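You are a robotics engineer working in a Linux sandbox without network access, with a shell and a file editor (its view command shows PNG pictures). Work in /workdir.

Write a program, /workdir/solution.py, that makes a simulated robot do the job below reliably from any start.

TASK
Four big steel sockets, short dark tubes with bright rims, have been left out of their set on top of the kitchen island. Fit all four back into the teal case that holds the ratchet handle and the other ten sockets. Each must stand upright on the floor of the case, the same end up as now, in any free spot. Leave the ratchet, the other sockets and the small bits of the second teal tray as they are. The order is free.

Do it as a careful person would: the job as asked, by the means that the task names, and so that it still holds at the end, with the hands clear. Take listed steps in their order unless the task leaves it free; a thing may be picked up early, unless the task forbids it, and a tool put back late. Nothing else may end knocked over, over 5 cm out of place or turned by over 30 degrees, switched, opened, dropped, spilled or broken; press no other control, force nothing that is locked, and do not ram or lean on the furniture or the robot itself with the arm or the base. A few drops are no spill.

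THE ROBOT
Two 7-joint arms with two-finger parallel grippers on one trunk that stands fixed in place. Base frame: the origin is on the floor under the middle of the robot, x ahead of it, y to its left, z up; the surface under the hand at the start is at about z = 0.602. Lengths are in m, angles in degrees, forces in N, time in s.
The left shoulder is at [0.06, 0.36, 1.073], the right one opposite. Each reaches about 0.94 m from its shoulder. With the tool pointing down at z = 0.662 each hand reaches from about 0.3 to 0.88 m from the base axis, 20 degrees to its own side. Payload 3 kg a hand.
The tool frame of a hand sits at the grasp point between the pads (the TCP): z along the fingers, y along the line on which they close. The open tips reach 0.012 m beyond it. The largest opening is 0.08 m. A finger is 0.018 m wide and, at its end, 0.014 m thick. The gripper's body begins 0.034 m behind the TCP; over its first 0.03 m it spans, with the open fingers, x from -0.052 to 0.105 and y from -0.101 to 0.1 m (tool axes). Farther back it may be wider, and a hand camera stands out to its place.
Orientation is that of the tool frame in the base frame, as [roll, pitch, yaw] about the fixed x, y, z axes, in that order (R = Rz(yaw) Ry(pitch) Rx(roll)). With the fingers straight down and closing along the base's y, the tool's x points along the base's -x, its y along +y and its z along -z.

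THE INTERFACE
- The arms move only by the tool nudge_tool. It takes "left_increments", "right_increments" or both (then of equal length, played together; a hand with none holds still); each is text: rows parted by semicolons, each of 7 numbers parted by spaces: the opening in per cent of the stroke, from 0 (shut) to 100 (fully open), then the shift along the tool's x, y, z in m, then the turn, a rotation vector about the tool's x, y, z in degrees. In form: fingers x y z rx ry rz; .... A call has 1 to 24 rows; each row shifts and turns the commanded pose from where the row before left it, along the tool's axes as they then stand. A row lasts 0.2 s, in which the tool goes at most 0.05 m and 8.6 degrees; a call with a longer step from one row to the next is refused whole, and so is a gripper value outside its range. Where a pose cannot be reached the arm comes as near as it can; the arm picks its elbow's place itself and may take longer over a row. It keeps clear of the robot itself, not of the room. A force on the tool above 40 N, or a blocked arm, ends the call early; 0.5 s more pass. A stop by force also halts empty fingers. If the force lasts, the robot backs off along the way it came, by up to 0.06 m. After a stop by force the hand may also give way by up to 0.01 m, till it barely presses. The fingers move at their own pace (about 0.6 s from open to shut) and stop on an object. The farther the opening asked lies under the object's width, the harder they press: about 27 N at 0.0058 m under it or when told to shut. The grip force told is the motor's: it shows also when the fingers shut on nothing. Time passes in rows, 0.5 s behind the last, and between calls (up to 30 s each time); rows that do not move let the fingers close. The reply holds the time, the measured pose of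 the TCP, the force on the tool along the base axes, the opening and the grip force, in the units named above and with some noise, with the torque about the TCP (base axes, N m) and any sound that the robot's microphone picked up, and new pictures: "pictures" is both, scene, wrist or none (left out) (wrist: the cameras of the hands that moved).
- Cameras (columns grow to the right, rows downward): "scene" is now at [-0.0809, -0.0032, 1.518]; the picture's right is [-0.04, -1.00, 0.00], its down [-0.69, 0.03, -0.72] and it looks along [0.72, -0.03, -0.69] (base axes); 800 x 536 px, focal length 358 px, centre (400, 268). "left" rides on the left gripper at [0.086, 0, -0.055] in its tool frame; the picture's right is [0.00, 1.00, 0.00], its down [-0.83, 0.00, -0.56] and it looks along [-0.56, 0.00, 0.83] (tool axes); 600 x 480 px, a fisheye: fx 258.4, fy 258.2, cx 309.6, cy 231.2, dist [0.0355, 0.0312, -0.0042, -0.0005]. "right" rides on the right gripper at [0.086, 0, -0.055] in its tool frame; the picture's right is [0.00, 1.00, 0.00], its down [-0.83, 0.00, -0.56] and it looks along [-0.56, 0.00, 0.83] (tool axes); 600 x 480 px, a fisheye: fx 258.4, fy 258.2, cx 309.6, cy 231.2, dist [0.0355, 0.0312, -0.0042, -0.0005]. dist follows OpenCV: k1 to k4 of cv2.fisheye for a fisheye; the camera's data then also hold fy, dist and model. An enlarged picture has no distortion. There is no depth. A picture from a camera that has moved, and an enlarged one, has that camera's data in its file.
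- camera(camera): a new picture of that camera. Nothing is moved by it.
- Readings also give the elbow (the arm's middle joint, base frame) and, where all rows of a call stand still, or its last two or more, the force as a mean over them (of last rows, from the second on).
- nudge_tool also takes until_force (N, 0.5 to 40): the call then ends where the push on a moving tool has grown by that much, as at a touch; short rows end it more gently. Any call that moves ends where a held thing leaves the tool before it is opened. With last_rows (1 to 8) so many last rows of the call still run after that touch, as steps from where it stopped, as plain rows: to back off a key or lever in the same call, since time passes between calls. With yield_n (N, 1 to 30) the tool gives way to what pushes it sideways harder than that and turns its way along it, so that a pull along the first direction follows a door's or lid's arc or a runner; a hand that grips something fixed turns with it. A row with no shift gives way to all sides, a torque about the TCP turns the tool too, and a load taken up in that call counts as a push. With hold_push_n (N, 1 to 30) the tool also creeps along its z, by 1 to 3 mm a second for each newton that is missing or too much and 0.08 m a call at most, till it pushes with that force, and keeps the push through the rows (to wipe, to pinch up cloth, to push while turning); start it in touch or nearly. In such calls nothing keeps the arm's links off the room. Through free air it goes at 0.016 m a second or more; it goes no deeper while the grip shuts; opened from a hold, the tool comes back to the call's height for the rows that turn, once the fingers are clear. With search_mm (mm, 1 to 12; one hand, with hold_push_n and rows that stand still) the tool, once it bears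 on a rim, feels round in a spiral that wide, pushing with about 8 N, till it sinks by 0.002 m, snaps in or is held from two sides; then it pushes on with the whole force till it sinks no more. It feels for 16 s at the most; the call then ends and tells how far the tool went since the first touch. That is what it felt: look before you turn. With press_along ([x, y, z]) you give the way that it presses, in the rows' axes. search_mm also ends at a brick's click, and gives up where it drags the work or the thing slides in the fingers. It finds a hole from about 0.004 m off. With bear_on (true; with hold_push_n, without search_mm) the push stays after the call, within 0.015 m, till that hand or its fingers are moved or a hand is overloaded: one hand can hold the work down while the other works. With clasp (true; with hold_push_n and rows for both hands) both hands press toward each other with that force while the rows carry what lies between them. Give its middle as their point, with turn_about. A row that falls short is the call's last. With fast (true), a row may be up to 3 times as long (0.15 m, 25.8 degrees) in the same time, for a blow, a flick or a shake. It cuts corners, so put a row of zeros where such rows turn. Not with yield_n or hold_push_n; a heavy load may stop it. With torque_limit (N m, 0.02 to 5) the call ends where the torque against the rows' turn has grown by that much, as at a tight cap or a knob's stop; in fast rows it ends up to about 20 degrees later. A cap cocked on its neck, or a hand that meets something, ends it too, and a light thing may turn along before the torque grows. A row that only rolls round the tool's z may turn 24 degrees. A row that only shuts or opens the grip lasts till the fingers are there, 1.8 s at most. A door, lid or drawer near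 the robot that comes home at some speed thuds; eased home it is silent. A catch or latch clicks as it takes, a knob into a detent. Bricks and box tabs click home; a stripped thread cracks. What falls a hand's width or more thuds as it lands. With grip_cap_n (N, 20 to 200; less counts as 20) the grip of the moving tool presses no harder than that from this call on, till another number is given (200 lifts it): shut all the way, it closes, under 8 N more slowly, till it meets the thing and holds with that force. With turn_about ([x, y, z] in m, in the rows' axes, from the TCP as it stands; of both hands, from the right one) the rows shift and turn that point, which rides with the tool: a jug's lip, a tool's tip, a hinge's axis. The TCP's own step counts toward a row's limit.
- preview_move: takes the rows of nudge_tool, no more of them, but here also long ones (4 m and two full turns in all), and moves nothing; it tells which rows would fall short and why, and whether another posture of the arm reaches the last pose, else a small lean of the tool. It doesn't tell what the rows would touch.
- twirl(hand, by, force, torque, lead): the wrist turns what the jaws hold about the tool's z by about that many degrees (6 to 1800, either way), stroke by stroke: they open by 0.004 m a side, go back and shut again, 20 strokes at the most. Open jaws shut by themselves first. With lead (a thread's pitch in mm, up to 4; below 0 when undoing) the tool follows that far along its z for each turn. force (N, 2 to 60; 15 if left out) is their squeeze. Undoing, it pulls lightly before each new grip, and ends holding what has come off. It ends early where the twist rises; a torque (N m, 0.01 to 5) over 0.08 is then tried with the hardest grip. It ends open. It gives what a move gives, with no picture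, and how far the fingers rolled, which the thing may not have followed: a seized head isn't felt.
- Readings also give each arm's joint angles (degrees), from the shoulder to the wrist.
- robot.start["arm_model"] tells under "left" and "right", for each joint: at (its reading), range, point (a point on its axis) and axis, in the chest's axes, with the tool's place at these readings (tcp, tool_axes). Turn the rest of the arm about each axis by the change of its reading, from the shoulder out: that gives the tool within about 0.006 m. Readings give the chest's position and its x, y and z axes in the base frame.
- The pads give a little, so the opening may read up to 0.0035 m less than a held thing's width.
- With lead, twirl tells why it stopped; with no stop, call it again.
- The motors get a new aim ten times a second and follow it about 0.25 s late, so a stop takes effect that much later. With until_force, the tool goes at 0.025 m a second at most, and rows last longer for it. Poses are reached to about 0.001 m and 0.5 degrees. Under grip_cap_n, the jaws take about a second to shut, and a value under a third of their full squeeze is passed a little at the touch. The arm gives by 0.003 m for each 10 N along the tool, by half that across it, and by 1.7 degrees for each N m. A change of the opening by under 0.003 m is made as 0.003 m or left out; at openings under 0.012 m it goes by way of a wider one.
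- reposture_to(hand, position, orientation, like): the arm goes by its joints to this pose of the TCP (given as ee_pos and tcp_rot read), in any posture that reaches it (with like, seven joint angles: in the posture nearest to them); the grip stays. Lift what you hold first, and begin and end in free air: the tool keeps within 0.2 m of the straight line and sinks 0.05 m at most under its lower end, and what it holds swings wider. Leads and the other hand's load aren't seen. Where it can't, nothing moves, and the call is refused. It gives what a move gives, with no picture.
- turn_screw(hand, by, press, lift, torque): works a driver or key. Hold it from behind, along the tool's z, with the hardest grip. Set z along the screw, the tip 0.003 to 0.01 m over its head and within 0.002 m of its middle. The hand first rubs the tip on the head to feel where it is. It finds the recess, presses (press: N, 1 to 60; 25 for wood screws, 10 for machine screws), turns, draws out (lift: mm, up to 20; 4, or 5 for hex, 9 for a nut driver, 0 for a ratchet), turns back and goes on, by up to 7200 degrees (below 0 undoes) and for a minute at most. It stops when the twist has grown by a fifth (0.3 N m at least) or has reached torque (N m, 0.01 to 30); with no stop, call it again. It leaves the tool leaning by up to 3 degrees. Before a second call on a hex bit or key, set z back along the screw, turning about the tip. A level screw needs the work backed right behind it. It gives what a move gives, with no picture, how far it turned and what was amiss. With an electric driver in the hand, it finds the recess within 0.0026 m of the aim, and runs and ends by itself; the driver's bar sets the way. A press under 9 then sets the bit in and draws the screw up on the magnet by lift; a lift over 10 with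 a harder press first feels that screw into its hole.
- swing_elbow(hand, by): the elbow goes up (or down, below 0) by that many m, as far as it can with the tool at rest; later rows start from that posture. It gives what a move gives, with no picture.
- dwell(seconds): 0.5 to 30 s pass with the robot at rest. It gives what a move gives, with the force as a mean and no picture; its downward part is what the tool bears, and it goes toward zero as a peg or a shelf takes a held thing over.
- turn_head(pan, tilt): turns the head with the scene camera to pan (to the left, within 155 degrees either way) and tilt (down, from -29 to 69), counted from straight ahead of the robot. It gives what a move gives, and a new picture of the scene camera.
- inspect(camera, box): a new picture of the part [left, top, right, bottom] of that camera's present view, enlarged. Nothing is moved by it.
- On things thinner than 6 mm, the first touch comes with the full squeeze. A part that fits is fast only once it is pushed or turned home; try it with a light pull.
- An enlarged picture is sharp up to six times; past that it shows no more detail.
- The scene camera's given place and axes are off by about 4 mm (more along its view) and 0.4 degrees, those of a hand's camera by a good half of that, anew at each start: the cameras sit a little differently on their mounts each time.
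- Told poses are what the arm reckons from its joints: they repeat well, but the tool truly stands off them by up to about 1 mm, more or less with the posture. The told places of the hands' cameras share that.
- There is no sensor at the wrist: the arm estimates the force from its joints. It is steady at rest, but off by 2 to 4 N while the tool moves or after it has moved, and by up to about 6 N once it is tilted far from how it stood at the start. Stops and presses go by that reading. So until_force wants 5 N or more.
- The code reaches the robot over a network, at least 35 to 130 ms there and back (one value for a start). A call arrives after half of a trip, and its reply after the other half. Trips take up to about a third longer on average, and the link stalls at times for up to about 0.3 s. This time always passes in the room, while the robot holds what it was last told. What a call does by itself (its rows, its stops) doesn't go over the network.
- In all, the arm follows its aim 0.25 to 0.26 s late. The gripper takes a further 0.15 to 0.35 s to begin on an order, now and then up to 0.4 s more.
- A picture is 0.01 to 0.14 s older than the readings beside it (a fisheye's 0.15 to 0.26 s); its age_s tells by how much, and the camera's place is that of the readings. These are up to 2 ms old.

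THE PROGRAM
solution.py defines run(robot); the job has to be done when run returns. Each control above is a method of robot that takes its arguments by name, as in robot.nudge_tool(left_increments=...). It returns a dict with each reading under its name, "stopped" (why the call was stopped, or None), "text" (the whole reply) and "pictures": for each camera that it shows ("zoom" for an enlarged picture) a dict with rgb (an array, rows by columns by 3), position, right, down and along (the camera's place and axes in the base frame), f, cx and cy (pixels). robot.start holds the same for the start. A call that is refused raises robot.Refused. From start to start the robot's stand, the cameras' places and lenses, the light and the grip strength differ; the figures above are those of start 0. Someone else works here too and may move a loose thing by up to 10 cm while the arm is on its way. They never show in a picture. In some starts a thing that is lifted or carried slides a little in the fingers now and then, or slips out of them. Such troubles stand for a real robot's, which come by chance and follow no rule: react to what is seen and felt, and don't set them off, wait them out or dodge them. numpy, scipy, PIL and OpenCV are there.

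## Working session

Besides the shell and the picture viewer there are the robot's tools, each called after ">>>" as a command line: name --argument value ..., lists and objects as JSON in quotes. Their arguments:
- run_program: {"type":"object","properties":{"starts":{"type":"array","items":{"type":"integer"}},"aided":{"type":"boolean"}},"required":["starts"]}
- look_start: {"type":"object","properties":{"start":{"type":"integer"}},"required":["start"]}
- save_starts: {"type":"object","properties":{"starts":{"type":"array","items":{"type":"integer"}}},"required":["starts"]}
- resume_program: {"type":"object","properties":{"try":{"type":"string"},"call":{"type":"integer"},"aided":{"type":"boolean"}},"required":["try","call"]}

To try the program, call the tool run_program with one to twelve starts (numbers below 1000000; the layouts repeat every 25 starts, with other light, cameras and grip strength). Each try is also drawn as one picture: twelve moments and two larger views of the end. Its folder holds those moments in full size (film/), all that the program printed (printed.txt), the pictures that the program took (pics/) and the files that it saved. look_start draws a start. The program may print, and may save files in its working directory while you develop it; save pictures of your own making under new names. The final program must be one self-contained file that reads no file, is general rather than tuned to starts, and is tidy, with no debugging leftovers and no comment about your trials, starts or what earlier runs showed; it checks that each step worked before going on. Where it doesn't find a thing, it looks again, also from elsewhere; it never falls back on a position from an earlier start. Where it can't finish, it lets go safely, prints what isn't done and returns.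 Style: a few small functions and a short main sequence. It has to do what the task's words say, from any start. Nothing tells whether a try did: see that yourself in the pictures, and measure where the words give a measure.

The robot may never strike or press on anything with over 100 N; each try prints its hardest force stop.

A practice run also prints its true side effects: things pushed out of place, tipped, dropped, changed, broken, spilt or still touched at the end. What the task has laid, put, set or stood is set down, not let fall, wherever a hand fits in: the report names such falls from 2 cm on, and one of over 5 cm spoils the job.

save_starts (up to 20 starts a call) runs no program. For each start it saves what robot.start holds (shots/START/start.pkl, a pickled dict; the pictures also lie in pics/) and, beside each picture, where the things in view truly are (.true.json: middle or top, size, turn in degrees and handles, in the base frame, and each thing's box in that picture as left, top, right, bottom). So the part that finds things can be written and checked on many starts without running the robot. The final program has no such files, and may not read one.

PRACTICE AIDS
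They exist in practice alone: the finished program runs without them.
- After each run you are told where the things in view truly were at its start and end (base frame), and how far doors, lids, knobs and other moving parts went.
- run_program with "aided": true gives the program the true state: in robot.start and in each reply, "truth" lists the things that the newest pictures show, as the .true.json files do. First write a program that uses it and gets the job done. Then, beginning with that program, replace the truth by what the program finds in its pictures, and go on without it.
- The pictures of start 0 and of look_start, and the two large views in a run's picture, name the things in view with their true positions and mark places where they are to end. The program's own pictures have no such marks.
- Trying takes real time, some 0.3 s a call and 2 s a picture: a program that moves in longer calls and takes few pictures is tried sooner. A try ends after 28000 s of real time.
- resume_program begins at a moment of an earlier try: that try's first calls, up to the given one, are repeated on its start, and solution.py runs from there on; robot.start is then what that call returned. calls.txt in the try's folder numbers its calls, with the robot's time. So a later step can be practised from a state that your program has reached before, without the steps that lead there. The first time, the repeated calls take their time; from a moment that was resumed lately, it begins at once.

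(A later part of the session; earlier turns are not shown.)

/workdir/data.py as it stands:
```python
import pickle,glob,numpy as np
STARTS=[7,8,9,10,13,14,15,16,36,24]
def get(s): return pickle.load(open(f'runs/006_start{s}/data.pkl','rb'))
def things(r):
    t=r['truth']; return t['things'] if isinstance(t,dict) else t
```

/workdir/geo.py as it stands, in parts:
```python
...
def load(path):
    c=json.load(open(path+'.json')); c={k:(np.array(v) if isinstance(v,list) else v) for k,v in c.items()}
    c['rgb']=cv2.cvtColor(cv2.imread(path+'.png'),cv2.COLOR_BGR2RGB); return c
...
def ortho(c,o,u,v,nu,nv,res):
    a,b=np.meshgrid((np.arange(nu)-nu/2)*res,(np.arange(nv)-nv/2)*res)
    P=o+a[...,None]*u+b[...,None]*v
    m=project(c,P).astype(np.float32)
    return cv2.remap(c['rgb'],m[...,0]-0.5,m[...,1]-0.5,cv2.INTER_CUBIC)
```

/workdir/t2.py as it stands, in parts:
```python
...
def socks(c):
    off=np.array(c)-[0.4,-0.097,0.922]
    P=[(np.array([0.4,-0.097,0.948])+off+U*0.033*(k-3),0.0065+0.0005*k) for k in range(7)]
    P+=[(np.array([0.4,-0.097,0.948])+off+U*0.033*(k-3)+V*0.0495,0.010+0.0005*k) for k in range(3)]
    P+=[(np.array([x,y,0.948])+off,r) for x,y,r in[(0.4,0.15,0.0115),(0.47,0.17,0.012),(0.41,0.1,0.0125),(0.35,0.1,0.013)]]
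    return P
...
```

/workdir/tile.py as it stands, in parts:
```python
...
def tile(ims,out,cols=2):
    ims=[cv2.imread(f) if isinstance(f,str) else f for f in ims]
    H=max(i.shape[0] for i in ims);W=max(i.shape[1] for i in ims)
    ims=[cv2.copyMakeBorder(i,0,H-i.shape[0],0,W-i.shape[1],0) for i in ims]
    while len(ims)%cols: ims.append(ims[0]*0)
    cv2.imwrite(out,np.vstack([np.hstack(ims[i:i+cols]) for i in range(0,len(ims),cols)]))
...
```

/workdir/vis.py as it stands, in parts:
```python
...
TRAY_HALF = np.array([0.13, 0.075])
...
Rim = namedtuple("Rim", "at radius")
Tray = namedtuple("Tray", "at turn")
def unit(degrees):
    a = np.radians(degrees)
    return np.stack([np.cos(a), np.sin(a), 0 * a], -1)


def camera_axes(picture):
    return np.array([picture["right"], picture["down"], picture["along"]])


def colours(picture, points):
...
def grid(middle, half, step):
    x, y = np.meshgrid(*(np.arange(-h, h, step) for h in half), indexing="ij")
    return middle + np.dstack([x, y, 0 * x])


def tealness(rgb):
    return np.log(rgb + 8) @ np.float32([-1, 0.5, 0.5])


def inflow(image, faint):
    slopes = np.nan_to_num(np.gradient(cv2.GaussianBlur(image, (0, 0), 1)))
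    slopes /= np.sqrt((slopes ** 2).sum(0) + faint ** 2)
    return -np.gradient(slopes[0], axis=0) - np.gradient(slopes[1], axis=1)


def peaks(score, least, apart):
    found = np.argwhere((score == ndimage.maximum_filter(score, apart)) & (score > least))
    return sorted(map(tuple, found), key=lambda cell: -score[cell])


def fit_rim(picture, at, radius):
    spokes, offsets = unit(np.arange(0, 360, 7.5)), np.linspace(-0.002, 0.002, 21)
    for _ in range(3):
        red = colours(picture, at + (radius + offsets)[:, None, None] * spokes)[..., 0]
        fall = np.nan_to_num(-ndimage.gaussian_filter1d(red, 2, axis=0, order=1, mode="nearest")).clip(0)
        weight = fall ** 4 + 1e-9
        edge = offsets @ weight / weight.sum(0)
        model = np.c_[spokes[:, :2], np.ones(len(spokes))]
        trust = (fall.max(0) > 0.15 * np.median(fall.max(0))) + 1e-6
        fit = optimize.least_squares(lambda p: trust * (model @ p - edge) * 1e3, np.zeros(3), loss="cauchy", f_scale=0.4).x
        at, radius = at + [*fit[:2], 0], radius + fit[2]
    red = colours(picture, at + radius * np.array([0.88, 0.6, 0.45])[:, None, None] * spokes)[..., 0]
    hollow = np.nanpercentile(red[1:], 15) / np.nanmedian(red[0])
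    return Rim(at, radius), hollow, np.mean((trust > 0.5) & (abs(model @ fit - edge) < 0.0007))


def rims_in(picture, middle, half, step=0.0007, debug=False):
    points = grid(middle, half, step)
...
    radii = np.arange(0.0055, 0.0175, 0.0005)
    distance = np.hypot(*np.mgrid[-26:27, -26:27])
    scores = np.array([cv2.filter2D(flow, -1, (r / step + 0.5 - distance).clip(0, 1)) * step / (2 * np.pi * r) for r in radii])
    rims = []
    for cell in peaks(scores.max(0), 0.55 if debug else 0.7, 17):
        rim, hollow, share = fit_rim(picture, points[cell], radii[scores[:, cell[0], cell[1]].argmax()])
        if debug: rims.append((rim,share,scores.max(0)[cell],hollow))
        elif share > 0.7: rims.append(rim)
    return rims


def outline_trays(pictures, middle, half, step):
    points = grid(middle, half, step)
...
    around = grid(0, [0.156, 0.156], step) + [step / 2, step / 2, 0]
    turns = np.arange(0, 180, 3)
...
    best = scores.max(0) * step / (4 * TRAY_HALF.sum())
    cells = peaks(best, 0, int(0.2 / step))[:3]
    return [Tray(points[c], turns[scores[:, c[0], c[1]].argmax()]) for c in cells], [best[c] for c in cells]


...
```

```bash
cd /workdir; python3 - <<'E'
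s=open('vis.py').read()
a=s.index('def fit_rim');b=s.index('def outline_trays')
s=s[:a]+'''def fit_rim(picture, at, radius):
    spokes, offsets = unit(np.arange(0, 360, 7.5)), np.linspace(-0.002, 0.002, 21)
    model = np.c_[spokes[:, :2], np.ones(len(spokes))]
    for _ in range(3):
        red = colours(picture, at + (radius + offsets)[:, None, None] * spokes)[..., 0]
        fall = np.nan_to_num(-ndimage.gaussian_filter1d(red, 2, axis=0, order=1, mode="nearest")).clip(0)
        edge = np.average(np.broadcast_to(offsets[:, None], fall.shape), 0, fall ** 4 + 1e-9)
        clear = weight = fall.max(0) > 0.15 * np.median(fall.max(0))
        for _ in range(6):
            fit = np.linalg.lstsq(model * weight[:, None], edge * weight, rcond=None)[0]
            weight = clear / np.hypot(1, (model @ fit - edge) / 0.0004)
        at, radius = at + [*fit[:2], 0], radius + fit[2]
    red = np.nan_to_num(colours(picture, at + radius * np.array([0.88, 0.6, 0.45])[:, None, None] * spokes)[..., 0])
    hollow = np.percentile(red[1:], 15) < 0.85 * np.median(red[0])
    return Rim(at, radius) if hollow and np.mean(weight > 0.5) > 0.7 else None


def rims_in(picture, middle, half, step=0.0007):
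    points = grid(middle, half, step)
    flow = inflow(np.log(colours(picture, points)[..., 0] + 8), 0.06)
    radii = np.arange(0.0055, 0.017, 0.0005)
    distance = np.hypot(*np.mgrid[-25:26, -25:26])
    scores = np.array([cv2.filter2D(flow, -1, (r / step + 0.5 - distance).clip(0, 1)) * step / (2 * np.pi * r) for r in radii])
    fits = [fit_rim(picture, points[c], radii[scores[:, c[0], c[1]].argmax()]) for c in peaks(scores.max(0), 0.7, 25)]
    return [rim for rim in fits if rim]


def match(pictures, middle, half, depth, tolerance):
    """Groups of sightings (picture, rim) that show one and the same rim."""
    sightings = [(i, rim) for i, p in enumerate(pictures) for rim in rims_in(p, middle, half)]
    if not sightings:
        return []
    view = np.array([i for i, _ in sightings])
    eye = np.array([pictures[i]["position"] for i in view])
    shrink = 1 - np.arange(-depth, depth, 0.002)[:, None] / (eye[:, 2] - middle[2])
    places = eye + shrink[..., None] * ([rim.at for _, rim in sightings] - eye)
    radii = shrink * [rim.radius for _, rim in sightings]
    misfit = ((places[:, None] - places[:, :, None]) ** 2).sum(-1) + (3 * (radii[:, None] - radii[:, :, None])) ** 2
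    agree = (1 - misfit / tolerance ** 2).clip(0) * (view[:, None] != view)
    groups = []
    while agree.max() > 0:
        level, seed = np.unravel_index(agree.sum(-1).argmax(), agree.shape[:2])
        members = [seed, *np.flatnonzero(agree[level, seed])]
        groups.append([(pictures[view[m]], sightings[m][1]) for m in members])
        agree[:, members] = agree[:, :, members] = 0
    return groups


def remounted(picture, mount):
    axes = camera_axes(picture)
    right, down, along = Rotation.from_rotvec(mount[3:]).as_matrix() @ axes
    return {**picture, "position": picture["position"] + mount[:3] @ axes, "right": right, "down": down, "along": along}


def triangulate(group, mount=np.zeros(6)):
    eyes, rays, spans = [], [], []
    for picture, rim in group:
        moved, ray = remounted(picture, mount), rim.at - picture["position"]
        eyes.append(moved["position"])
        rays.append(camera_axes(picture) @ ray @ camera_axes(moved) / np.linalg.norm(ray))
        spans.append(rim.radius / -ray[2])
    eyes, rays = np.array(eyes), np.array(rays)
    across = np.eye(3) - rays[:, :, None] * rays[:, None]
    at = np.linalg.solve(across.sum(0), np.einsum("nij,nj->i", across, eyes))
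    return Rim(at, np.median(spans * (eyes[:, 2] - at[2]))), np.einsum("nij,nj->ni", across, at - eyes).ravel()


def calibrate(groups):
    def misfit(mount):
        misses = [triangulate(group, mount)[1] / 0.0005 for group in groups]
        return np.concatenate([*misses, mount / np.repeat([0.004, 0.006], 3)])
    return optimize.least_squares(misfit, np.zeros(6), loss="soft_l1", x_scale=0.001).x


def fit_tray(pictures, tray):
    along, offsets = np.linspace(-0.9, 0.9, 60), np.linspace(-0.008, 0.008, 33)
    for _ in range(2):
        equations, shifts = [], []
        for side in range(4):
            out, tangent = unit(tray.turn + 90 * side), unit(tray.turn + 90 * side + 90)
            reach, run = TRAY_HALF[side % 2], along * TRAY_HALF[1 - side % 2]
            points = tray.at + (reach + offsets)[:, None, None] * out + run[:, None] * tangent
            behind = [p for p in pictures if (p["position"] - tray.at) @ out < reach]
            fall = sum(np.nan_to_num(-ndimage.gaussian_filter1d(tealness(colours(p, points)), 1.5, axis=0, order=1)).clip(0) for p in behind)
            if behind:
                weight = fall.max(0) > 0.01
                equations.append(np.c_[np.tile(out[:2], (len(run), 1)), -run, np.ones(len(run))][weight])
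                shifts.append(offsets[fall.argmax(0)][weight])
        model, shifts = np.vstack(equations), np.concatenate(shifts)
        fit = optimize.least_squares(lambda p: (model @ p - shifts) * 1e3, np.zeros(4), loss="cauchy").x
        tray = Tray(tray.at + [*fit[:2], 0], tray.turn + np.degrees(fit[2]))
    return tray, fit[3], np.mean(abs(model @ fit - shifts)<0.0015)


'''+s[b:]
open('vis.py','w').write(s)
E
cat > t3.py <<'E'
from data import *
from vis import *
from t2 import socks
import time,sys
np.set_printoptions(suppress=True,linewidth=170,precision=1)
M={}
for s in STARTS:
    D=get(s);c=[t for t in things(D['v1']) if t['name'].startswith('inside')][0]['top'];P=socks(c);t0=time.time()
    pics=[D[f'v{k}']['pictures']['left'] for k in range(6)]
    G=match(pics,np.array(c)+[0.01,0.1,0.04],[0.2,0.3],0.05,0.012)
    M[s]=m=calibrate([g for g in G if len(g)>2])
    E=[];res=[]
    for g in G:
        rim,r=triangulate(g,m);res+=list(r)
        i=np.argmin([np.linalg.norm(rim.at-p) for p,_ in P]);E.append([*(rim.at-P[i][0]),rim.radius-P[i][1]])
    E=np.array(E)*1e3
    pics=[remounted(p,m) for p in pics]
    zr=np.median([triangulate(g,m)[0].at[2] for g in G])
    trays,sc=outline_trays(pics[:3],np.array([c[0]+.02,c[1]+.1,zr-0.009]),[0.25,0.35],0.003)
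    out=[]
    for t in sorted(trays[:2],key=lambda t:t.at[1]):
        t,grow,q=fit_tray(pics,t);tc=np.array(c) if t.at[1]<0.03 else np.array(c)+[0.045,0.235,0]
        out+=[*((t.at-tc)[:2]*1e3),t.turn,grow*1e3,q*100]
    print(s,len(G),'mount',m*1e3,'rms',round(np.std(res)*1e3,2),'err mean',E.mean(0),'sd',E.std(0),'\n    trays',np.array(out),np.round(np.array(sc)*100),round(time.time()-t0))
pickle.dump(M,open('mounts.pkl','wb'))
E
python3 t3.py
```

```text
7 14 mount [ 0.6 -3.6 -4.4 -3.1 -1.8  2.3] rms 0.16 err mean [ 0.4 -1.  -1.   0. ] sd [0.2 0.9 0.2 0.1] 
    trays [  2.1   3.3 101.8  -2.7  90.4  -3.6  -4.5 173.8  -2.7  80.6] [60. 42.] 5
8 14 mount [-0.5  0.3 -0.2 -0.4  1.5  8.2] rms 0.12 err mean [-0.2 -0.   0.3  0.4] sd [0.5 0.3 0.3 0.2] 
    trays [  1.7   5.3 102.   -3.6  83.8  -4.4   1.5 173.2  -3.8  78.3] [56. 42.] 5
9 14 mount [-1.4  3.  -0.8 -9.7  1.2 -1.2] rms 0.16 err mean [ 0.4 -0.9  0.9  0.2] sd [0.5 0.2 0.1 0.2] 
    trays [  2.4   4.2 101.9  -3.6  86.7  -4.5  -5.1 174.2  -4.   92.8] [57. 42.] 5
10 14 mount [ 0.6  2.4  0.6  1.1 -0.8  4.3] rms 0.09 err mean [ 0.7 -1.1  0.   0.1] sd [0.4 0.5 0.1 0.2] 
    trays [  2.7   3.8 102.   -3.3  88.8  -3.5   1.  173.7  -3.9  90.6] [58. 42.] 4
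13 14 mount [-0.3  1.  -1.  -2.4  0.2 -1.4] rms 0.12 err mean [ 0.7 -1.1 -0.8  0.1] sd [0.3 0.9 0.1 0.1] 
    trays [  2.5   3.3 101.7  -2.7  91.2  -3.   -4.6 173.9  -2.9  96.7] [60. 43.] 5
14 14 mount [-0.1 -0.7  5.   3.9  2.6  1.7] rms 0.13 err mean [-0.3 -1.5 -0.3 -0. ] sd [0.3 0.6 0.1 0.1] 
    trays [  1.5   2.9 101.9  -2.8  90.   -4.7  -4.7 174.   -3.5  98.9] [60. 42.] 5
15 14 mount [-0.8 -0.2  0.8  1.8  2.  -0.8] rms 0.12 err mean [-0.6 -1.  -1.1 -0. ] sd [0.1 0.7 0.2 0.1] 
    trays [  1.2   3.6 101.9  -2.9  94.2  -4.7  -4.  173.9  -3.2  96.1] [59. 43.] 5
16 14 mount [-0.1 -0.3  1.7 -5.7  6.1 -1.1] rms 0.14 err mean [ 0.6 -0.9  0.4  0.1] sd [0.2 0.3 0.1 0.2] 
    trays [  2.6   3.9 101.9  -3.4  90.4  -3.5  -4.9 174.1  -3.6  94.4] [59. 41.] 4
36 14 mount [ 2.   0.6  1.  -1.4 -1.7 -0.7] rms 0.14 err mean [ 0.6 -1.5 -0.1  0.4] sd [0.2 0.8 0.2 0.2] 
    trays [  2.5   3.4 101.7  -3.   86.2  -2.9   1.1 173.6  -3.3  94.4] [59. 42.] 5
24 14 mount [-0.7  0.3  4.  -0.  -6.2  2.5] rms 0.14 err mean [ 0.2 -1.2 -0.1  0.3] sd [0.3 0.6 0.3 0.2] 
    trays [  2.    3.9 101.9  -3.2  82.5  -3.9   1.7 173.7  -3.9  90. ] [58. 42.] 5
```

```bash
cd /workdir && ls && cat vis.py
```

```text
a.png
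b.png
data.py
geo.py
head_aided.py
m0.png
m12.png
m18.png
m24.png
m6.png
mont.py
mounts.pkl
pics
runs
shots
solution.py
start0
t1.py
t2.out
t2.py
t3.py
tile.py
vis.py
from collections import namedtuple

import cv2
import numpy as np
from scipy import ndimage, optimize
from scipy.spatial.transform import Rotation

SOCKET_HEIGHT = 0.026
TRAY_HALF = np.array([0.13, 0.075])
WALL_HEIGHT, WALL_THICK = 0.017, 0.005
UP = np.array([0.0, 0.0, 1.0])

Rim = namedtuple("Rim", "at radius")
Tray = namedtuple("Tray", "at turn")


def unit(degrees):
    a = np.radians(degrees)
    return np.stack([np.cos(a), np.sin(a), 0 * a], -1)


def camera_axes(picture):
    return np.array([picture["right"], picture["down"], picture["along"]])


def colours(picture, points):
    x, y, z = np.moveaxis((points - picture["position"]) @ camera_axes(picture).T, -1, 0)
    scale, seen = 1 / np.maximum(z, 1e-3), z > 0
    if "dist" in picture:
        off_axis = np.hypot(x, y) + 1e-9
        angle = np.arctan2(off_axis, z)
        scale = angle * np.polyval([*picture["dist"][::-1], 1], angle ** 2) / off_axis
        seen = (angle < 1.08) & (y < 0.23 * z)
    column = picture["f"] * x * scale + picture["cx"] - 0.5
    row = picture.get("fy", picture["f"]) * y * scale + picture["cy"] - 0.5
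    rgb = cv2.remap(picture["rgb"].astype(np.float32), column.astype(np.float32), row.astype(np.float32),
                    cv2.INTER_LINEAR, borderValue=(np.nan,) * 3)
    rgb[~seen] = np.nan
    return rgb


def grid(middle, half, step):
    x, y = np.meshgrid(*(np.arange(-h, h, step) for h in half), indexing="ij")
    return middle + np.dstack([x, y, 0 * x])


def tealness(rgb):
    return np.log(rgb + 8) @ np.float32([-1, 0.5, 0.5])


def inflow(image, faint):
    slopes = np.nan_to_num(np.gradient(cv2.GaussianBlur(image, (0, 0), 1)))
    slopes /= np.sqrt((slopes ** 2).sum(0) + faint ** 2)
    return -np.gradient(slopes[0], axis=0) - np.gradient(slopes[1], axis=1)


def peaks(score, least, apart):
    found = np.argwhere((score == ndimage.maximum_filter(score, apart)) & (score > least))
    return sorted(map(tuple, found), key=lambda cell: -score[cell])


def fit_rim(picture, at, radius):
    spokes, offsets = unit(np.arange(0, 360, 7.5)), np.linspace(-0.002, 0.002, 21)
    model = np.c_[spokes[:, :2], np.ones(len(spokes))]
    for _ in range(3):
        red = colours(picture, at + (radius + offsets)[:, None, None] * spokes)[..., 0]
        fall = np.nan_to_num(-ndimage.gaussian_filter1d(red, 2, axis=0, order=1, mode="nearest")).clip(0)
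        edge = np.average(np.broadcast_to(offsets[:, None], fall.shape), 0, fall ** 4 + 1e-9)
        clear = weight = fall.max(0) > 0.15 * np.median(fall.max(0))
        for _ in range(6):
            fit = np.linalg.lstsq(model * weight[:, None], edge * weight, rcond=None)[0]
            weight = clear / np.hypot(1, (model @ fit - edge) / 0.0004)
        at, radius = at + [*fit[:2], 0], radius + fit[2]
    red = np.nan_to_num(colours(picture, at + radius * np.array([0.88, 0.6, 0.45])[:, None, None] * spokes)[..., 0])
    hollow = np.percentile(red[1:], 15) < 0.85 * np.median(red[0])
    return Rim(at, radius) if hollow and np.mean(weight > 0.5) > 0.7 else None


def rims_in(picture, middle, half, step=0.0007):
    points = grid(middle, half, step)
    flow = inflow(np.log(colours(picture, points)[..., 0] + 8), 0.06)
    radii = np.arange(0.0055, 0.017, 0.0005)
    distance = np.hypot(*np.mgrid[-25:26, -25:26])
    scores = np.array([cv2.filter2D(flow, -1, (r / step + 0.5 - distance).clip(0, 1)) * step / (2 * np.pi * r) for r in radii])
    fits = [fit_rim(picture, points[c], radii[scores[:, c[0], c[1]].argmax()]) for c in peaks(scores.max(0), 0.7, 25)]
    return [rim for rim in fits if rim]


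def match(pictures, middle, half, depth, tolerance):
    """Groups of sightings (picture, rim) that show one and the same rim."""
    sightings = [(i, rim) for i, p in enumerate(pictures) for rim in rims_in(p, middle, half)]
    if not sightings:
        return []
    view = np.array([i for i, _ in sightings])
    eye = np.array([pictures[i]["position"] for i in view])
    shrink = 1 - np.arange(-depth, depth, 0.002)[:, None] / (eye[:, 2] - middle[2])
    places = eye + shrink[..., None] * ([rim.at for _, rim in sightings] - eye)
    radii = shrink * [rim.radius for _, rim in sightings]
    misfit = ((places[:, None] - places[:, :, None]) ** 2).sum(-1) + (3 * (radii[:, None] - radii[:, :, None])) ** 2
    agree = (1 - misfit / tolerance ** 2).clip(0) * (view[:, None] != view)
    groups = []
    while agree.max() > 0:
        level, seed = np.unravel_index(agree.sum(-1).argmax(), agree.shape[:2])
        members = [seed, *np.flatnonzero(agree[level, seed])]
        groups.append([(pictures[view[m]], sightings[m][1]) for m in members])
        agree[:, members] = agree[:, :, members] = 0
    return groups


def remounted(picture, mount):
    axes = camera_axes(picture)
    right, down, along = Rotation.from_rotvec(mount[3:]).as_matrix() @ axes
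    return {**picture, "position": picture["position"] + mount[:3] @ axes, "right": right, "down": down, "along": along}


def triangulate(group, mount=np.zeros(6)):
    eyes, rays, spans = [], [], []
    for picture, rim in group:
        moved, ray = remounted(picture, mount), rim.at - picture["position"]
        eyes.append(moved["position"])
        rays.append(camera_axes(picture) @ ray @ camera_axes(moved) / np.linalg.norm(ray))
        spans.append(rim.radius / -ray[2])
    eyes, rays = np.array(eyes), np.array(rays)
    across = np.eye(3) - rays[:, :, None] * rays[:, None]
    at = np.linalg.solve(across.sum(0), np.einsum("nij,nj->i", across, eyes))
    return Rim(at, np.median(spans * (eyes[:, 2] - at[2]))), np.einsum("nij,nj->ni", across, at - eyes).ravel()


def calibrate(groups):
    def misfit(mount):
        misses = [triangulate(group, mount)[1] / 0.0005 for group in groups]
        return np.concatenate([*misses, mount / np.repeat([0.004, 0.006], 3)])
    return optimize.least_squares(misfit, np.zeros(6), loss="soft_l1", x_scale=0.001).x


def fit_tray(pictures, tray):
    along, offsets = np.linspace(-0.9, 0.9, 60), np.linspace(-0.008, 0.008, 33)
    for _ in range(2):
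        equations, shifts = [], []
        for side in range(4):
            out, tangent = unit(tray.turn + 90 * side), unit(tray.turn + 90 * side + 90)
            reach, run = TRAY_HALF[side % 2], along * TRAY_HALF[1 - side % 2]
            points = tray.at + (reach + offsets)[:, None, None] * out + run[:, None] * tangent
            behind = [p for p in pictures if (p["position"] - tray.at) @ out < reach]
            fall = sum(np.nan_to_num(-ndimage.gaussian_filter1d(tealness(colours(p, points)), 1.5, axis=0, order=1)).clip(0) for p in behind)
            if behind:
                weight = fall.max(0) > 0.01
                equations.append(np.c_[np.tile(out[:2], (len(run), 1)), -run, np.ones(len(run))][weight])
                shifts.append(offsets[fall.argmax(0)][weight])
        model, shifts = np.vstack(equations), np.concatenate(shifts)
        fit = optimize.least_squares(lambda p: (model @ p - shifts) * 1e3, np.zeros(4), loss="cauchy").x
        tray = Tray(tray.at + [*fit[:2], 0], tray.turn + np.degrees(fit[2]))
    return tray, fit[3], np.mean(abs(model @ fit - shifts)<0.0015)


def outline_trays(pictures, middle, half, step):
    points = grid(middle, half, step)
    flow = np.mean([inflow(tealness(colours(p, points)), 0.1) for p in pictures], 0)
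    around = grid(0, [0.156, 0.156], step) + [step / 2, step / 2, 0]
    turns = np.arange(0, 180, 3)
    scores = np.array([cv2.filter2D(flow, -1, (-outside(Tray(0, t), around) / step + 0.5).clip(0, 1), borderType=cv2.BORDER_CONSTANT) for t in turns])
    best = scores.max(0) * step / (4 * TRAY_HALF.sum())
    cells = peaks(best, 0, int(0.2 / step))[:3]
    return [Tray(points[c], turns[scores[:, c[0], c[1]].argmax()]) for c in cells], [best[c] for c in cells]


def local(tray, points):
    return (points - tray.at) @ unit(tray.turn + np.array([0, 90])).T


def outside(tray, points):
    return (abs(local(tray, points)) - TRAY_HALF).max(-1)
```

```bash
cd /workdir && cat solution.py && cat data.py t3.py t2.py t1.py geo.py tile.py
```

```text
import numpy as np, pickle
from scipy.spatial.transform import Rotation as Rot
def attitude(yaw,pitch=0): return Rot.from_euler('ZY',[yaw,pitch+180],degrees=True)
class Arm:
    def __init__(s,robot,h):
        s.robot=robot;s.h=h;s.r=robot.start;s.g=100;s.yaw=0;s.pitch=0
    def pose(s): return np.array(s.r[s.h+'_ee_pos']), Rot.from_euler('xyz',s.r[s.h+'_tcp_rot'],degrees=True)
    def go(s,p=None,yaw=None,pitch=0,g=None,step=0.04,still=0,**kw):
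        p0,R0=s.pose()
        p=p0 if p is None else np.array(p); yaw=s.yaw if yaw is None else yaw
        if g is not None: s.g=g
        n=int(max(1,np.ceil(np.linalg.norm(p-p0)/step),np.ceil(np.hypot(yaw-s.yaw,pitch-s.pitch)/7.5)))
        rows=[];Rc=R0
        for i in range(1,n+1):
            Rn=attitude(s.yaw+(yaw-s.yaw)*i/n,s.pitch+(pitch-s.pitch)*i/n)
            rows.append(' '.join(f'{v:.5f}' for v in [s.g,*Rc.inv().apply((p-p0)/n),*(Rc.inv()*Rn).as_rotvec(degrees=True)]))
            Rc=Rn
        rows+=[f'{s.g} 0 0 0 0 0 0']*still
        s.yaw,s.pitch=yaw,pitch
        for k in range(0,len(rows),24):
            r=s.r=s.robot.nudge_tool(**{s.h+'_increments':';'.join(rows[k:k+24])},**(kw if k+24>=len(rows) else {}))
        return r
def truth(r): 
    t=r['truth']
    t=t['things'] if isinstance(t,dict) else t
    return {x['name']:x for x in t}
def rel(r,n):
    t=truth(r).get(n)
    if t is None: return None
    return ((np.array(t['centre'])-r['left_ee_pos'])*1000).round().astype(int).tolist(),t['tilt']
def run(robot):
    T=truth(robot.start);D={}
    def keep(name,r): D[name]=dict(r); return r
    L=Arm(robot,'left');Rr=Arm(robot,'right')
    Rr.go([0.45,-0.42,1.22]);L.go([0.45,0.42,1.22])
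    keep('scene',robot.turn_head(pan=0,tilt=50))
    c=T['inside of the socket set case'];a=np.radians(c['yaw']);u=np.array([np.cos(a),np.sin(a),0]);v=np.array([-np.sin(a),np.cos(a),0])
    mid=np.array(c['top'])+[0.0,0.11,0.026]
    for k,(yaw,pitch,h,back) in enumerate([(0,20,0.36,0.03),(0,34,0.24,0.03),(0,0,0.2,0.1),(-90,17,0.24,0.03),(-180,34,0.24,0.03),(-180,0,0.2,0.1)]):
        R=attitude(yaw,pitch)
        cam=mid+[0,0,h]-back*np.array([np.cos(np.radians(yaw)),np.sin(np.radians(yaw)),0])
        p=cam-R.apply([0.086,0,-0.055])
        r=keep(f'v{k}',L.go(p,yaw,pitch,still=2,pictures='wrist'))
        if r['stopped'] or np.linalg.norm(p-r['left_ee_pos'])>0.003: print('view',k,r['stopped'],p,r['left_ee_pos'])
    out=[]
    for i,n in enumerate(['sixteen','seventeen','eighteen','nineteen']):
        n+=' mm socket'
        p=np.array(T[n]['centre']);zg=0.943
        for k in range(3):
            r=keep(f'hover{i}_{k}',L.go([p[0],p[1],0.995],-96,g=44,still=2,pictures='wrist'))
            t=truth(r).get(n)
            if t is None: print('LOST',n);break
            if np.linalg.norm(np.array(t['centre'])-p)<0.002: break
            print('MOVED',n,p,t['centre']);p=np.array(t['centre'])
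        if t is None: continue
        L.go([p[0],p[1],zg],step=0.02,until_force=8)
        r=L.go(g=0)
        q=np.array(c['top'])+u*0.08+v*0.048
        for tag,w,yaw in (('lift',p,-96),('carry',q,12),('back',p,-96)):
            r=L.go([w[0],w[1],zg+0.033],yaw,step=0.025,**({'pictures':'wrist','still':1} if tag!='lift' else {}))
            if tag!='lift':
                keep(f'{tag}{i}',r);x=rel(r,n)
                if x is None or abs(x[0][0])>1 or abs(x[0][1])>1 or abs(x[0][2]+8)>1 or x[1]>1: print(n,tag,x,r['time_s'])
            if r['stopped']: break
        if r['stopped']:
            print(n,tag,r['time_s'],r['stopped'],r['left_ee_pos'])
            r=keep(f'drop{i}',L.go(np.array(r['left_ee_pos'])+[0,0,0.06],g=100,still=3,pictures='wrist'));print(truth(r).get(n));continue
        r=L.go([p[0],p[1],zg-0.004],step=0.02,until_force=5);out.append(r['left_ee_pos'][2])
        L.go(g=42)
        r=L.go([p[0],p[1],1.0],step=0.02)
    print(out)
    pickle.dump(D,open('data.pkl','wb'))
import pickle,glob,numpy as np
STARTS=[7,8,9,10,13,14,15,16,36,24]
def get(s): return pickle.load(open(f'runs/006_start{s}/data.pkl','rb'))
def things(r):
    t=r['truth']; return t['things'] if isinstance(t,dict) else t
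from data import *
from vis import *
from t2 import socks
import time,sys
np.set_printoptions(suppress=True,linewidth=170,precision=1)
M={}
for s in STARTS:
    D=get(s);c=[t for t in things(D['v1']) if t['name'].startswith('inside')][0]['top'];P=socks(c);t0=time.time()
    pics=[D[f'v{k}']['pictures']['left'] for k in range(6)]
    G=match(pics,np.array(c)+[0.01,0.1,0.04],[0.2,0.3],0.05,0.012)
    M[s]=m=calibrate([g for g in G if len(g)>2])
    E=[];res=[]
    for g in G:
        rim,r=triangulate(g,m);res+=list(r)
        i=np.argmin([np.linalg.norm(rim.at-p) for p,_ in P]);E.append([*(rim.at-P[i][0]),rim.radius-P[i][1]])
    E=np.array(E)*1e3
    pics=[remounted(p,m) for p in pics]
    zr=np.median([triangulate(g,m)[0].at[2] for g in G])
    trays,sc=outline_trays(pics[:3],np.array([c[0]+.02,c[1]+.1,zr-0.009]),[0.25,0.35],0.003)
    out=[]
    for t in sorted(trays[:2],key=lambda t:t.at[1]):
        t,grow,q=fit_tray(pics,t);tc=np.array(c) if t.at[1]<0.03 else np.array(c)+[0.045,0.235,0]
        out+=[*((t.at-tc)[:2]*1e3),t.turn,grow*1e3,q*100]
    print(s,len(G),'mount',m*1e3,'rms',round(np.std(res)*1e3,2),'err mean',E.mean(0),'sd',E.std(0),'\n    trays',np.array(out),np.round(np.array(sc)*100),round(time.time()-t0))
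pickle.dump(M,open('mounts.pkl','wb'))
from data import *
from vis import *
import time
U=unit(102);V=unit(192)
def socks(c):
    off=np.array(c)-[0.4,-0.097,0.922]
    P=[(np.array([0.4,-0.097,0.948])+off+U*0.033*(k-3),0.0065+0.0005*k) for k in range(7)]
    P+=[(np.array([0.4,-0.097,0.948])+off+U*0.033*(k-3)+V*0.0495,0.010+0.0005*k) for k in range(3)]
    P+=[(np.array([x,y,0.948])+off,r) for x,y,r in[(0.4,0.15,0.0115),(0.47,0.17,0.012),(0.41,0.1,0.0125),(0.35,0.1,0.013)]]
    return P
if __name__=='__main__':
  good=[];bad=[]
  for s in STARTS:
    D=get(s);c=[t for t in things(D['v1']) if t['name'].startswith('inside')][0]['top'];P=socks(c);line=[];t0=time.time()
    for k in range(6):
        n=0
        for rim,share,sc,ho in rims_in(D[f'v{k}']['pictures']['left'],np.array(c)+[0.03,0.1,0.026],[0.2,0.3],debug=True):
            d=[np.linalg.norm(rim.at-p) for p,r in P];i=np.argmin(d)
            if d[i]<0.009 and abs(rim.radius-P[i][1])<0.002: good.append((sc,share,rim.radius-P[i][1],ho));n+=1
            else: bad.append((sc,share,rim.radius,d[i],k,ho))
        line.append(n)
    0 and print(s,line,round(time.time()-t0,1))
  good=np.array(good);bad=np.array(bad)
  #,len(good),np.percentile(good,[1,5,25,50,95,99],axis=0).round(4).T)
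  np.set_printoptions(suppress=True,linewidth=150);print(np.percentile(good,[1,5,25,50,95,99],axis=0).round(4).T)
  b=bad[(bad[:,0]>0.7)&(bad[:,1]>0.7)];r=b[b[:,2]>0.0135];print(len(b),'ratchet',len(r),np.percentile(r,[0,5,50,95,100],axis=0).round(4).T);o=b[(b[:,2]<=0.0135)&(b[:,2]>0.0055)];print(len(o),o.round(4)[:14])
from data import *
from vis import *
import time
for s in STARTS:
    D=get(s);t0=time.time();res=[]
    c=[t for t in things(D['v1']) if t['name'].startswith('inside')][0]['top']
    for z in np.arange(0.6,1.11,0.02):
        tr,sc=outline_trays([D['scene']['pictures']['scene']],np.array([0.55,0,z]),[0.45,0.7],0.006)
        res.append((sum(sc[:2]),z,np.round(sc,2),[(t.at.round(3)[:2].tolist(),int(t.turn)) for t in tr[:2]]))
    res.sort(key=lambda r:-r[0])
    far=[r for r in res if abs(r[1]-0.92)>0.07][0]
    print(s,c,round(res[0][1],2),res[0][2:],'| far',round(far[1],2),far[2],round(time.time()-t0,1))
import numpy as np, cv2, json
def load(path):
    c=json.load(open(path+'.json')); c={k:(np.array(v) if isinstance(v,list) else v) for k,v in c.items()}
    c['rgb']=cv2.cvtColor(cv2.imread(path+'.png'),cv2.COLOR_BGR2RGB); return c
def project(c,P):
    d=P-c['position']; x,y,z=d@c['right'],d@c['down'],d@c['along']
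    if 'dist' in c:
        r=np.hypot(x,y)+1e-12; t=np.arctan2(r,z); k=c['dist']
        s=t*(1+k[0]*t**2+k[1]*t**4+k[2]*t**6+k[3]*t**8)/r
    else: s=1/z
    return np.stack([c['f']*x*s+c['cx'],c.get('fy',c['f'])*y*s+c['cy']],-1)
def ortho(c,o,u,v,nu,nv,res):
    a,b=np.meshgrid((np.arange(nu)-nu/2)*res,(np.arange(nv)-nv/2)*res)
    P=o+a[...,None]*u+b[...,None]*v
    m=project(c,P).astype(np.float32)
    return cv2.remap(c['rgb'],m[...,0]-0.5,m[...,1]-0.5,cv2.INTER_CUBIC)
import cv2,sys,numpy as np
def tile(ims,out,cols=2):
    ims=[cv2.imread(f) if isinstance(f,str) else f for f in ims]
    H=max(i.shape[0] for i in ims);W=max(i.shape[1] for i in ims)
    ims=[cv2.copyMakeBorder(i,0,H-i.shape[0],0,W-i.shape[1],0) for i in ims]
    while len(ims)%cols: ims.append(ims[0]*0)
    cv2.imwrite(out,np.vstack([np.hstack(ims[i:i+cols]) for i in range(0,len(ims),cols)]))
if __name__=='__main__': tile(sys.argv[3:],sys.argv[1],int(sys.argv[2]))
```

```bash
cd /workdir && cat > t4.py <<'E'
from data import *
from vis import *
import geo,cv2,pickle
from tile import tile
M=pickle.load(open('mounts.pkl','rb'))
s=7;D=get(s)
c=np.array([t for t in things(D['v1']) if t['name'].startswith('inside')][0]['top'])
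ims=[]
for k in (1,4):
    p=remounted(D[f'v{k}']['pictures']['left'],M[s])
    o=np.array([c[0],c[1],0.939])
    res=0.0003
    im=geo.ortho(p,o,unit(102),unit(12),1000,620,res)[...,::-1].copy()
    for a in (-1,1):
        cv2.line(im,(int(500+a*0.13/res),0),(int(500+a*0.13/res),620),(0,0,255),1)
        cv2.line(im,(0,int(310+a*0.075/res)),(1000,int(310+a*0.075/res)),(0,0,255),1)
    ims.append(im)
tile(ims,'a.png',1)
for t in things(D['v1']): print(t)
E
python t4.py
```

```text
{'name': 'nineteen mm socket', 'centre': [0.3, 0.15, 0.935], 'size': [0.026, 0.026, 0.026], 'yaw': 90.0, 'tilt': 0, 'foot_top_z': [0.922, 0.948]}
{'name': 'inside of the socket set case', 'top': [0.35, -0.047, 0.922], 'size': [0.24, 0.132], 'yaw': 102.0}
{'name': 'eighteen mm socket', 'centre': [0.36, 0.15, 0.935], 'size': [0.025, 0.025, 0.026], 'yaw': 90.0, 'tilt': 0, 'foot_top_z': [0.922, 0.948]}
{'name': 'seventeen mm socket', 'centre': [0.42, 0.22, 0.935], 'size': [0.024, 0.024, 0.026], 'yaw': 90.0, 'tilt': 0, 'foot_top_z': [0.922, 0.948]}
{'name': 'sixteen mm socket', 'centre': [0.35, 0.2, 0.935], 'size': [0.023, 0.023, 0.026], 'yaw': 90.0, 'tilt': 0, 'foot_top_z': [0.922, 0.948]}
{'name': 'twelve mm socket', 'centre': [0.33, 0.049, 0.935], 'size': [0.019, 0.019, 0.026], 'yaw': 102.0, 'tilt': 0, 'foot_top_z': [0.922, 0.948]}
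{'name': 'eleven mm socket', 'centre': [0.336, 0.016, 0.935], 'size': [0.018, 0.018, 0.026], 'yaw': 102.0, 'tilt': 0, 'foot_top_z': [0.922, 0.948]}
{'name': 'ten mm socket', 'centre': [0.343, -0.016, 0.935], 'size': [0.017, 0.017, 0.026], 'yaw': 102.0, 'tilt': 0, 'foot_top_z': [0.922, 0.948]}
{'name': 'nine mm socket', 'centre': [0.35, -0.048, 0.935], 'size': [0.016, 0.016, 0.026], 'yaw': 102.0, 'tilt': 0, 'foot_top_z': [0.922, 0.948]}
{'name': 'ratchet handle', 'centre': [0.396, -0.032, 0.931], 'size': [0.18, 0.03, 0.018], 'yaw': 102.0, 'tilt': 0, 'foot_top_z': [0.922, 0.94]}
{'name': 'cross driver bit', 'centre': [0.422, 0.15, 0.926], 'size': [0.05, 0.007, 0.007], 'yaw': 172.0, 'tilt': 0, 'foot_top_z': [0.922, 0.929]}
{'name': 'countersink', 'centre': [0.325, 0.178, 0.93], 'size': [0.046, 0.017, 0.017], 'yaw': -173.0, 'tilt': 0, 'foot_top_z': [0.922, 0.939]}
{'name': 'socket set case', 'centre': [0.35, -0.047, 0.928], 'size': [0.26, 0.15, 0.022], 'yaw': 102.0, 'tilt': 0, 'foot_top_z': [0.917, 0.939]}
{'name': 'star driver bit', 'centre': [0.401, 0.183, 0.926], 'size': [0.05, 0.007, 0.007], 'yaw': 159.0, 'tilt': 0, 'foot_top_z': [0.922, 0.929]}
{'name': 'eight mm socket', 'centre': [0.357, -0.081, 0.935], 'size': [0.015, 0.015, 0.026], 'yaw': 102.0, 'tilt': 0, 'foot_top_z': [0.922, 0.948]}
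{'name': 'bit tray', 'centre': [0.395, 0.188, 0.927], 'size': [0.26, 0.15, 0.02], 'yaw': 174.0, 'tilt': 0, 'foot_top_z': [0.917, 0.937]}
```

View /workdir/a.png

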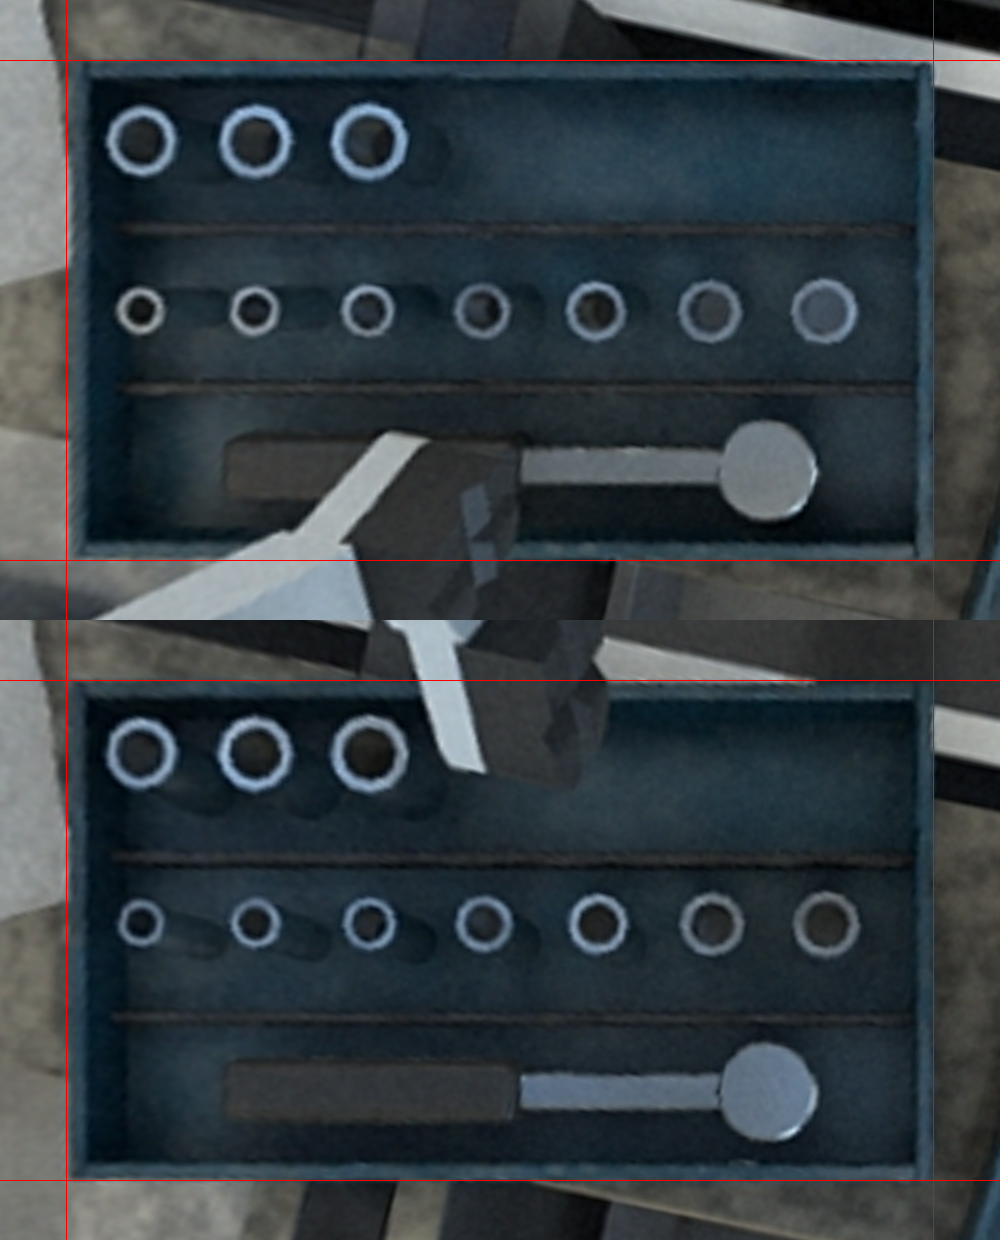

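```bash
cd /workdir && cat > t5.py <<'E'
from data import *
from vis import *
import cv2,pickle,warnings
warnings.simplefilter('ignore')
from tile import tile
M=pickle.load(open('mounts.pkl','rb'))
rows=[]
for s in STARTS[:5]:
  D=get(s)
  c=np.array([t for t in things(D['v1']) if t['name'].startswith('inside')][0]['top'])
  pics=[remounted(D[f'v{k}']['pictures']['left'],M[s]) for k in range(6)]
  row=[]
  for at,turn in ((c+[0,0,0.017],102),(c+[0.045,0.235,0.015],174)):
    for side in range(4):
        out,tan=unit(turn+90*side),unit(turn+90*side+90)
        reach,run=TRAY_HALF[side%2],np.linspace(-.8,.8,60)*TRAY_HALF[1-side%2]
        off=np.arange(-0.012,0.008,0.000125)
        pts=at+(reach+off)[None,:,None]*out+run[:,None,None]*tan
        im=np.vstack([np.tile(np.nan_to_num(np.nanmedian(colours(p,pts),0))[None],(24,1,1)) for p in pics])
        im=(im*1.6).clip(0,255).astype(np.uint8)[...,::-1].copy()
        for o in (0,-0.005): im[::3,int((o+0.012)/0.000125)]=(0,0,255)
        row.append(cv2.copyMakeBorder(im,2,6,2,4,0,value=(255,255,255)))
  rows.append(np.hstack(row))
cv2.imwrite('a.png',np.vstack(rows))
E
python t5.py
```

```text
(no output)
```

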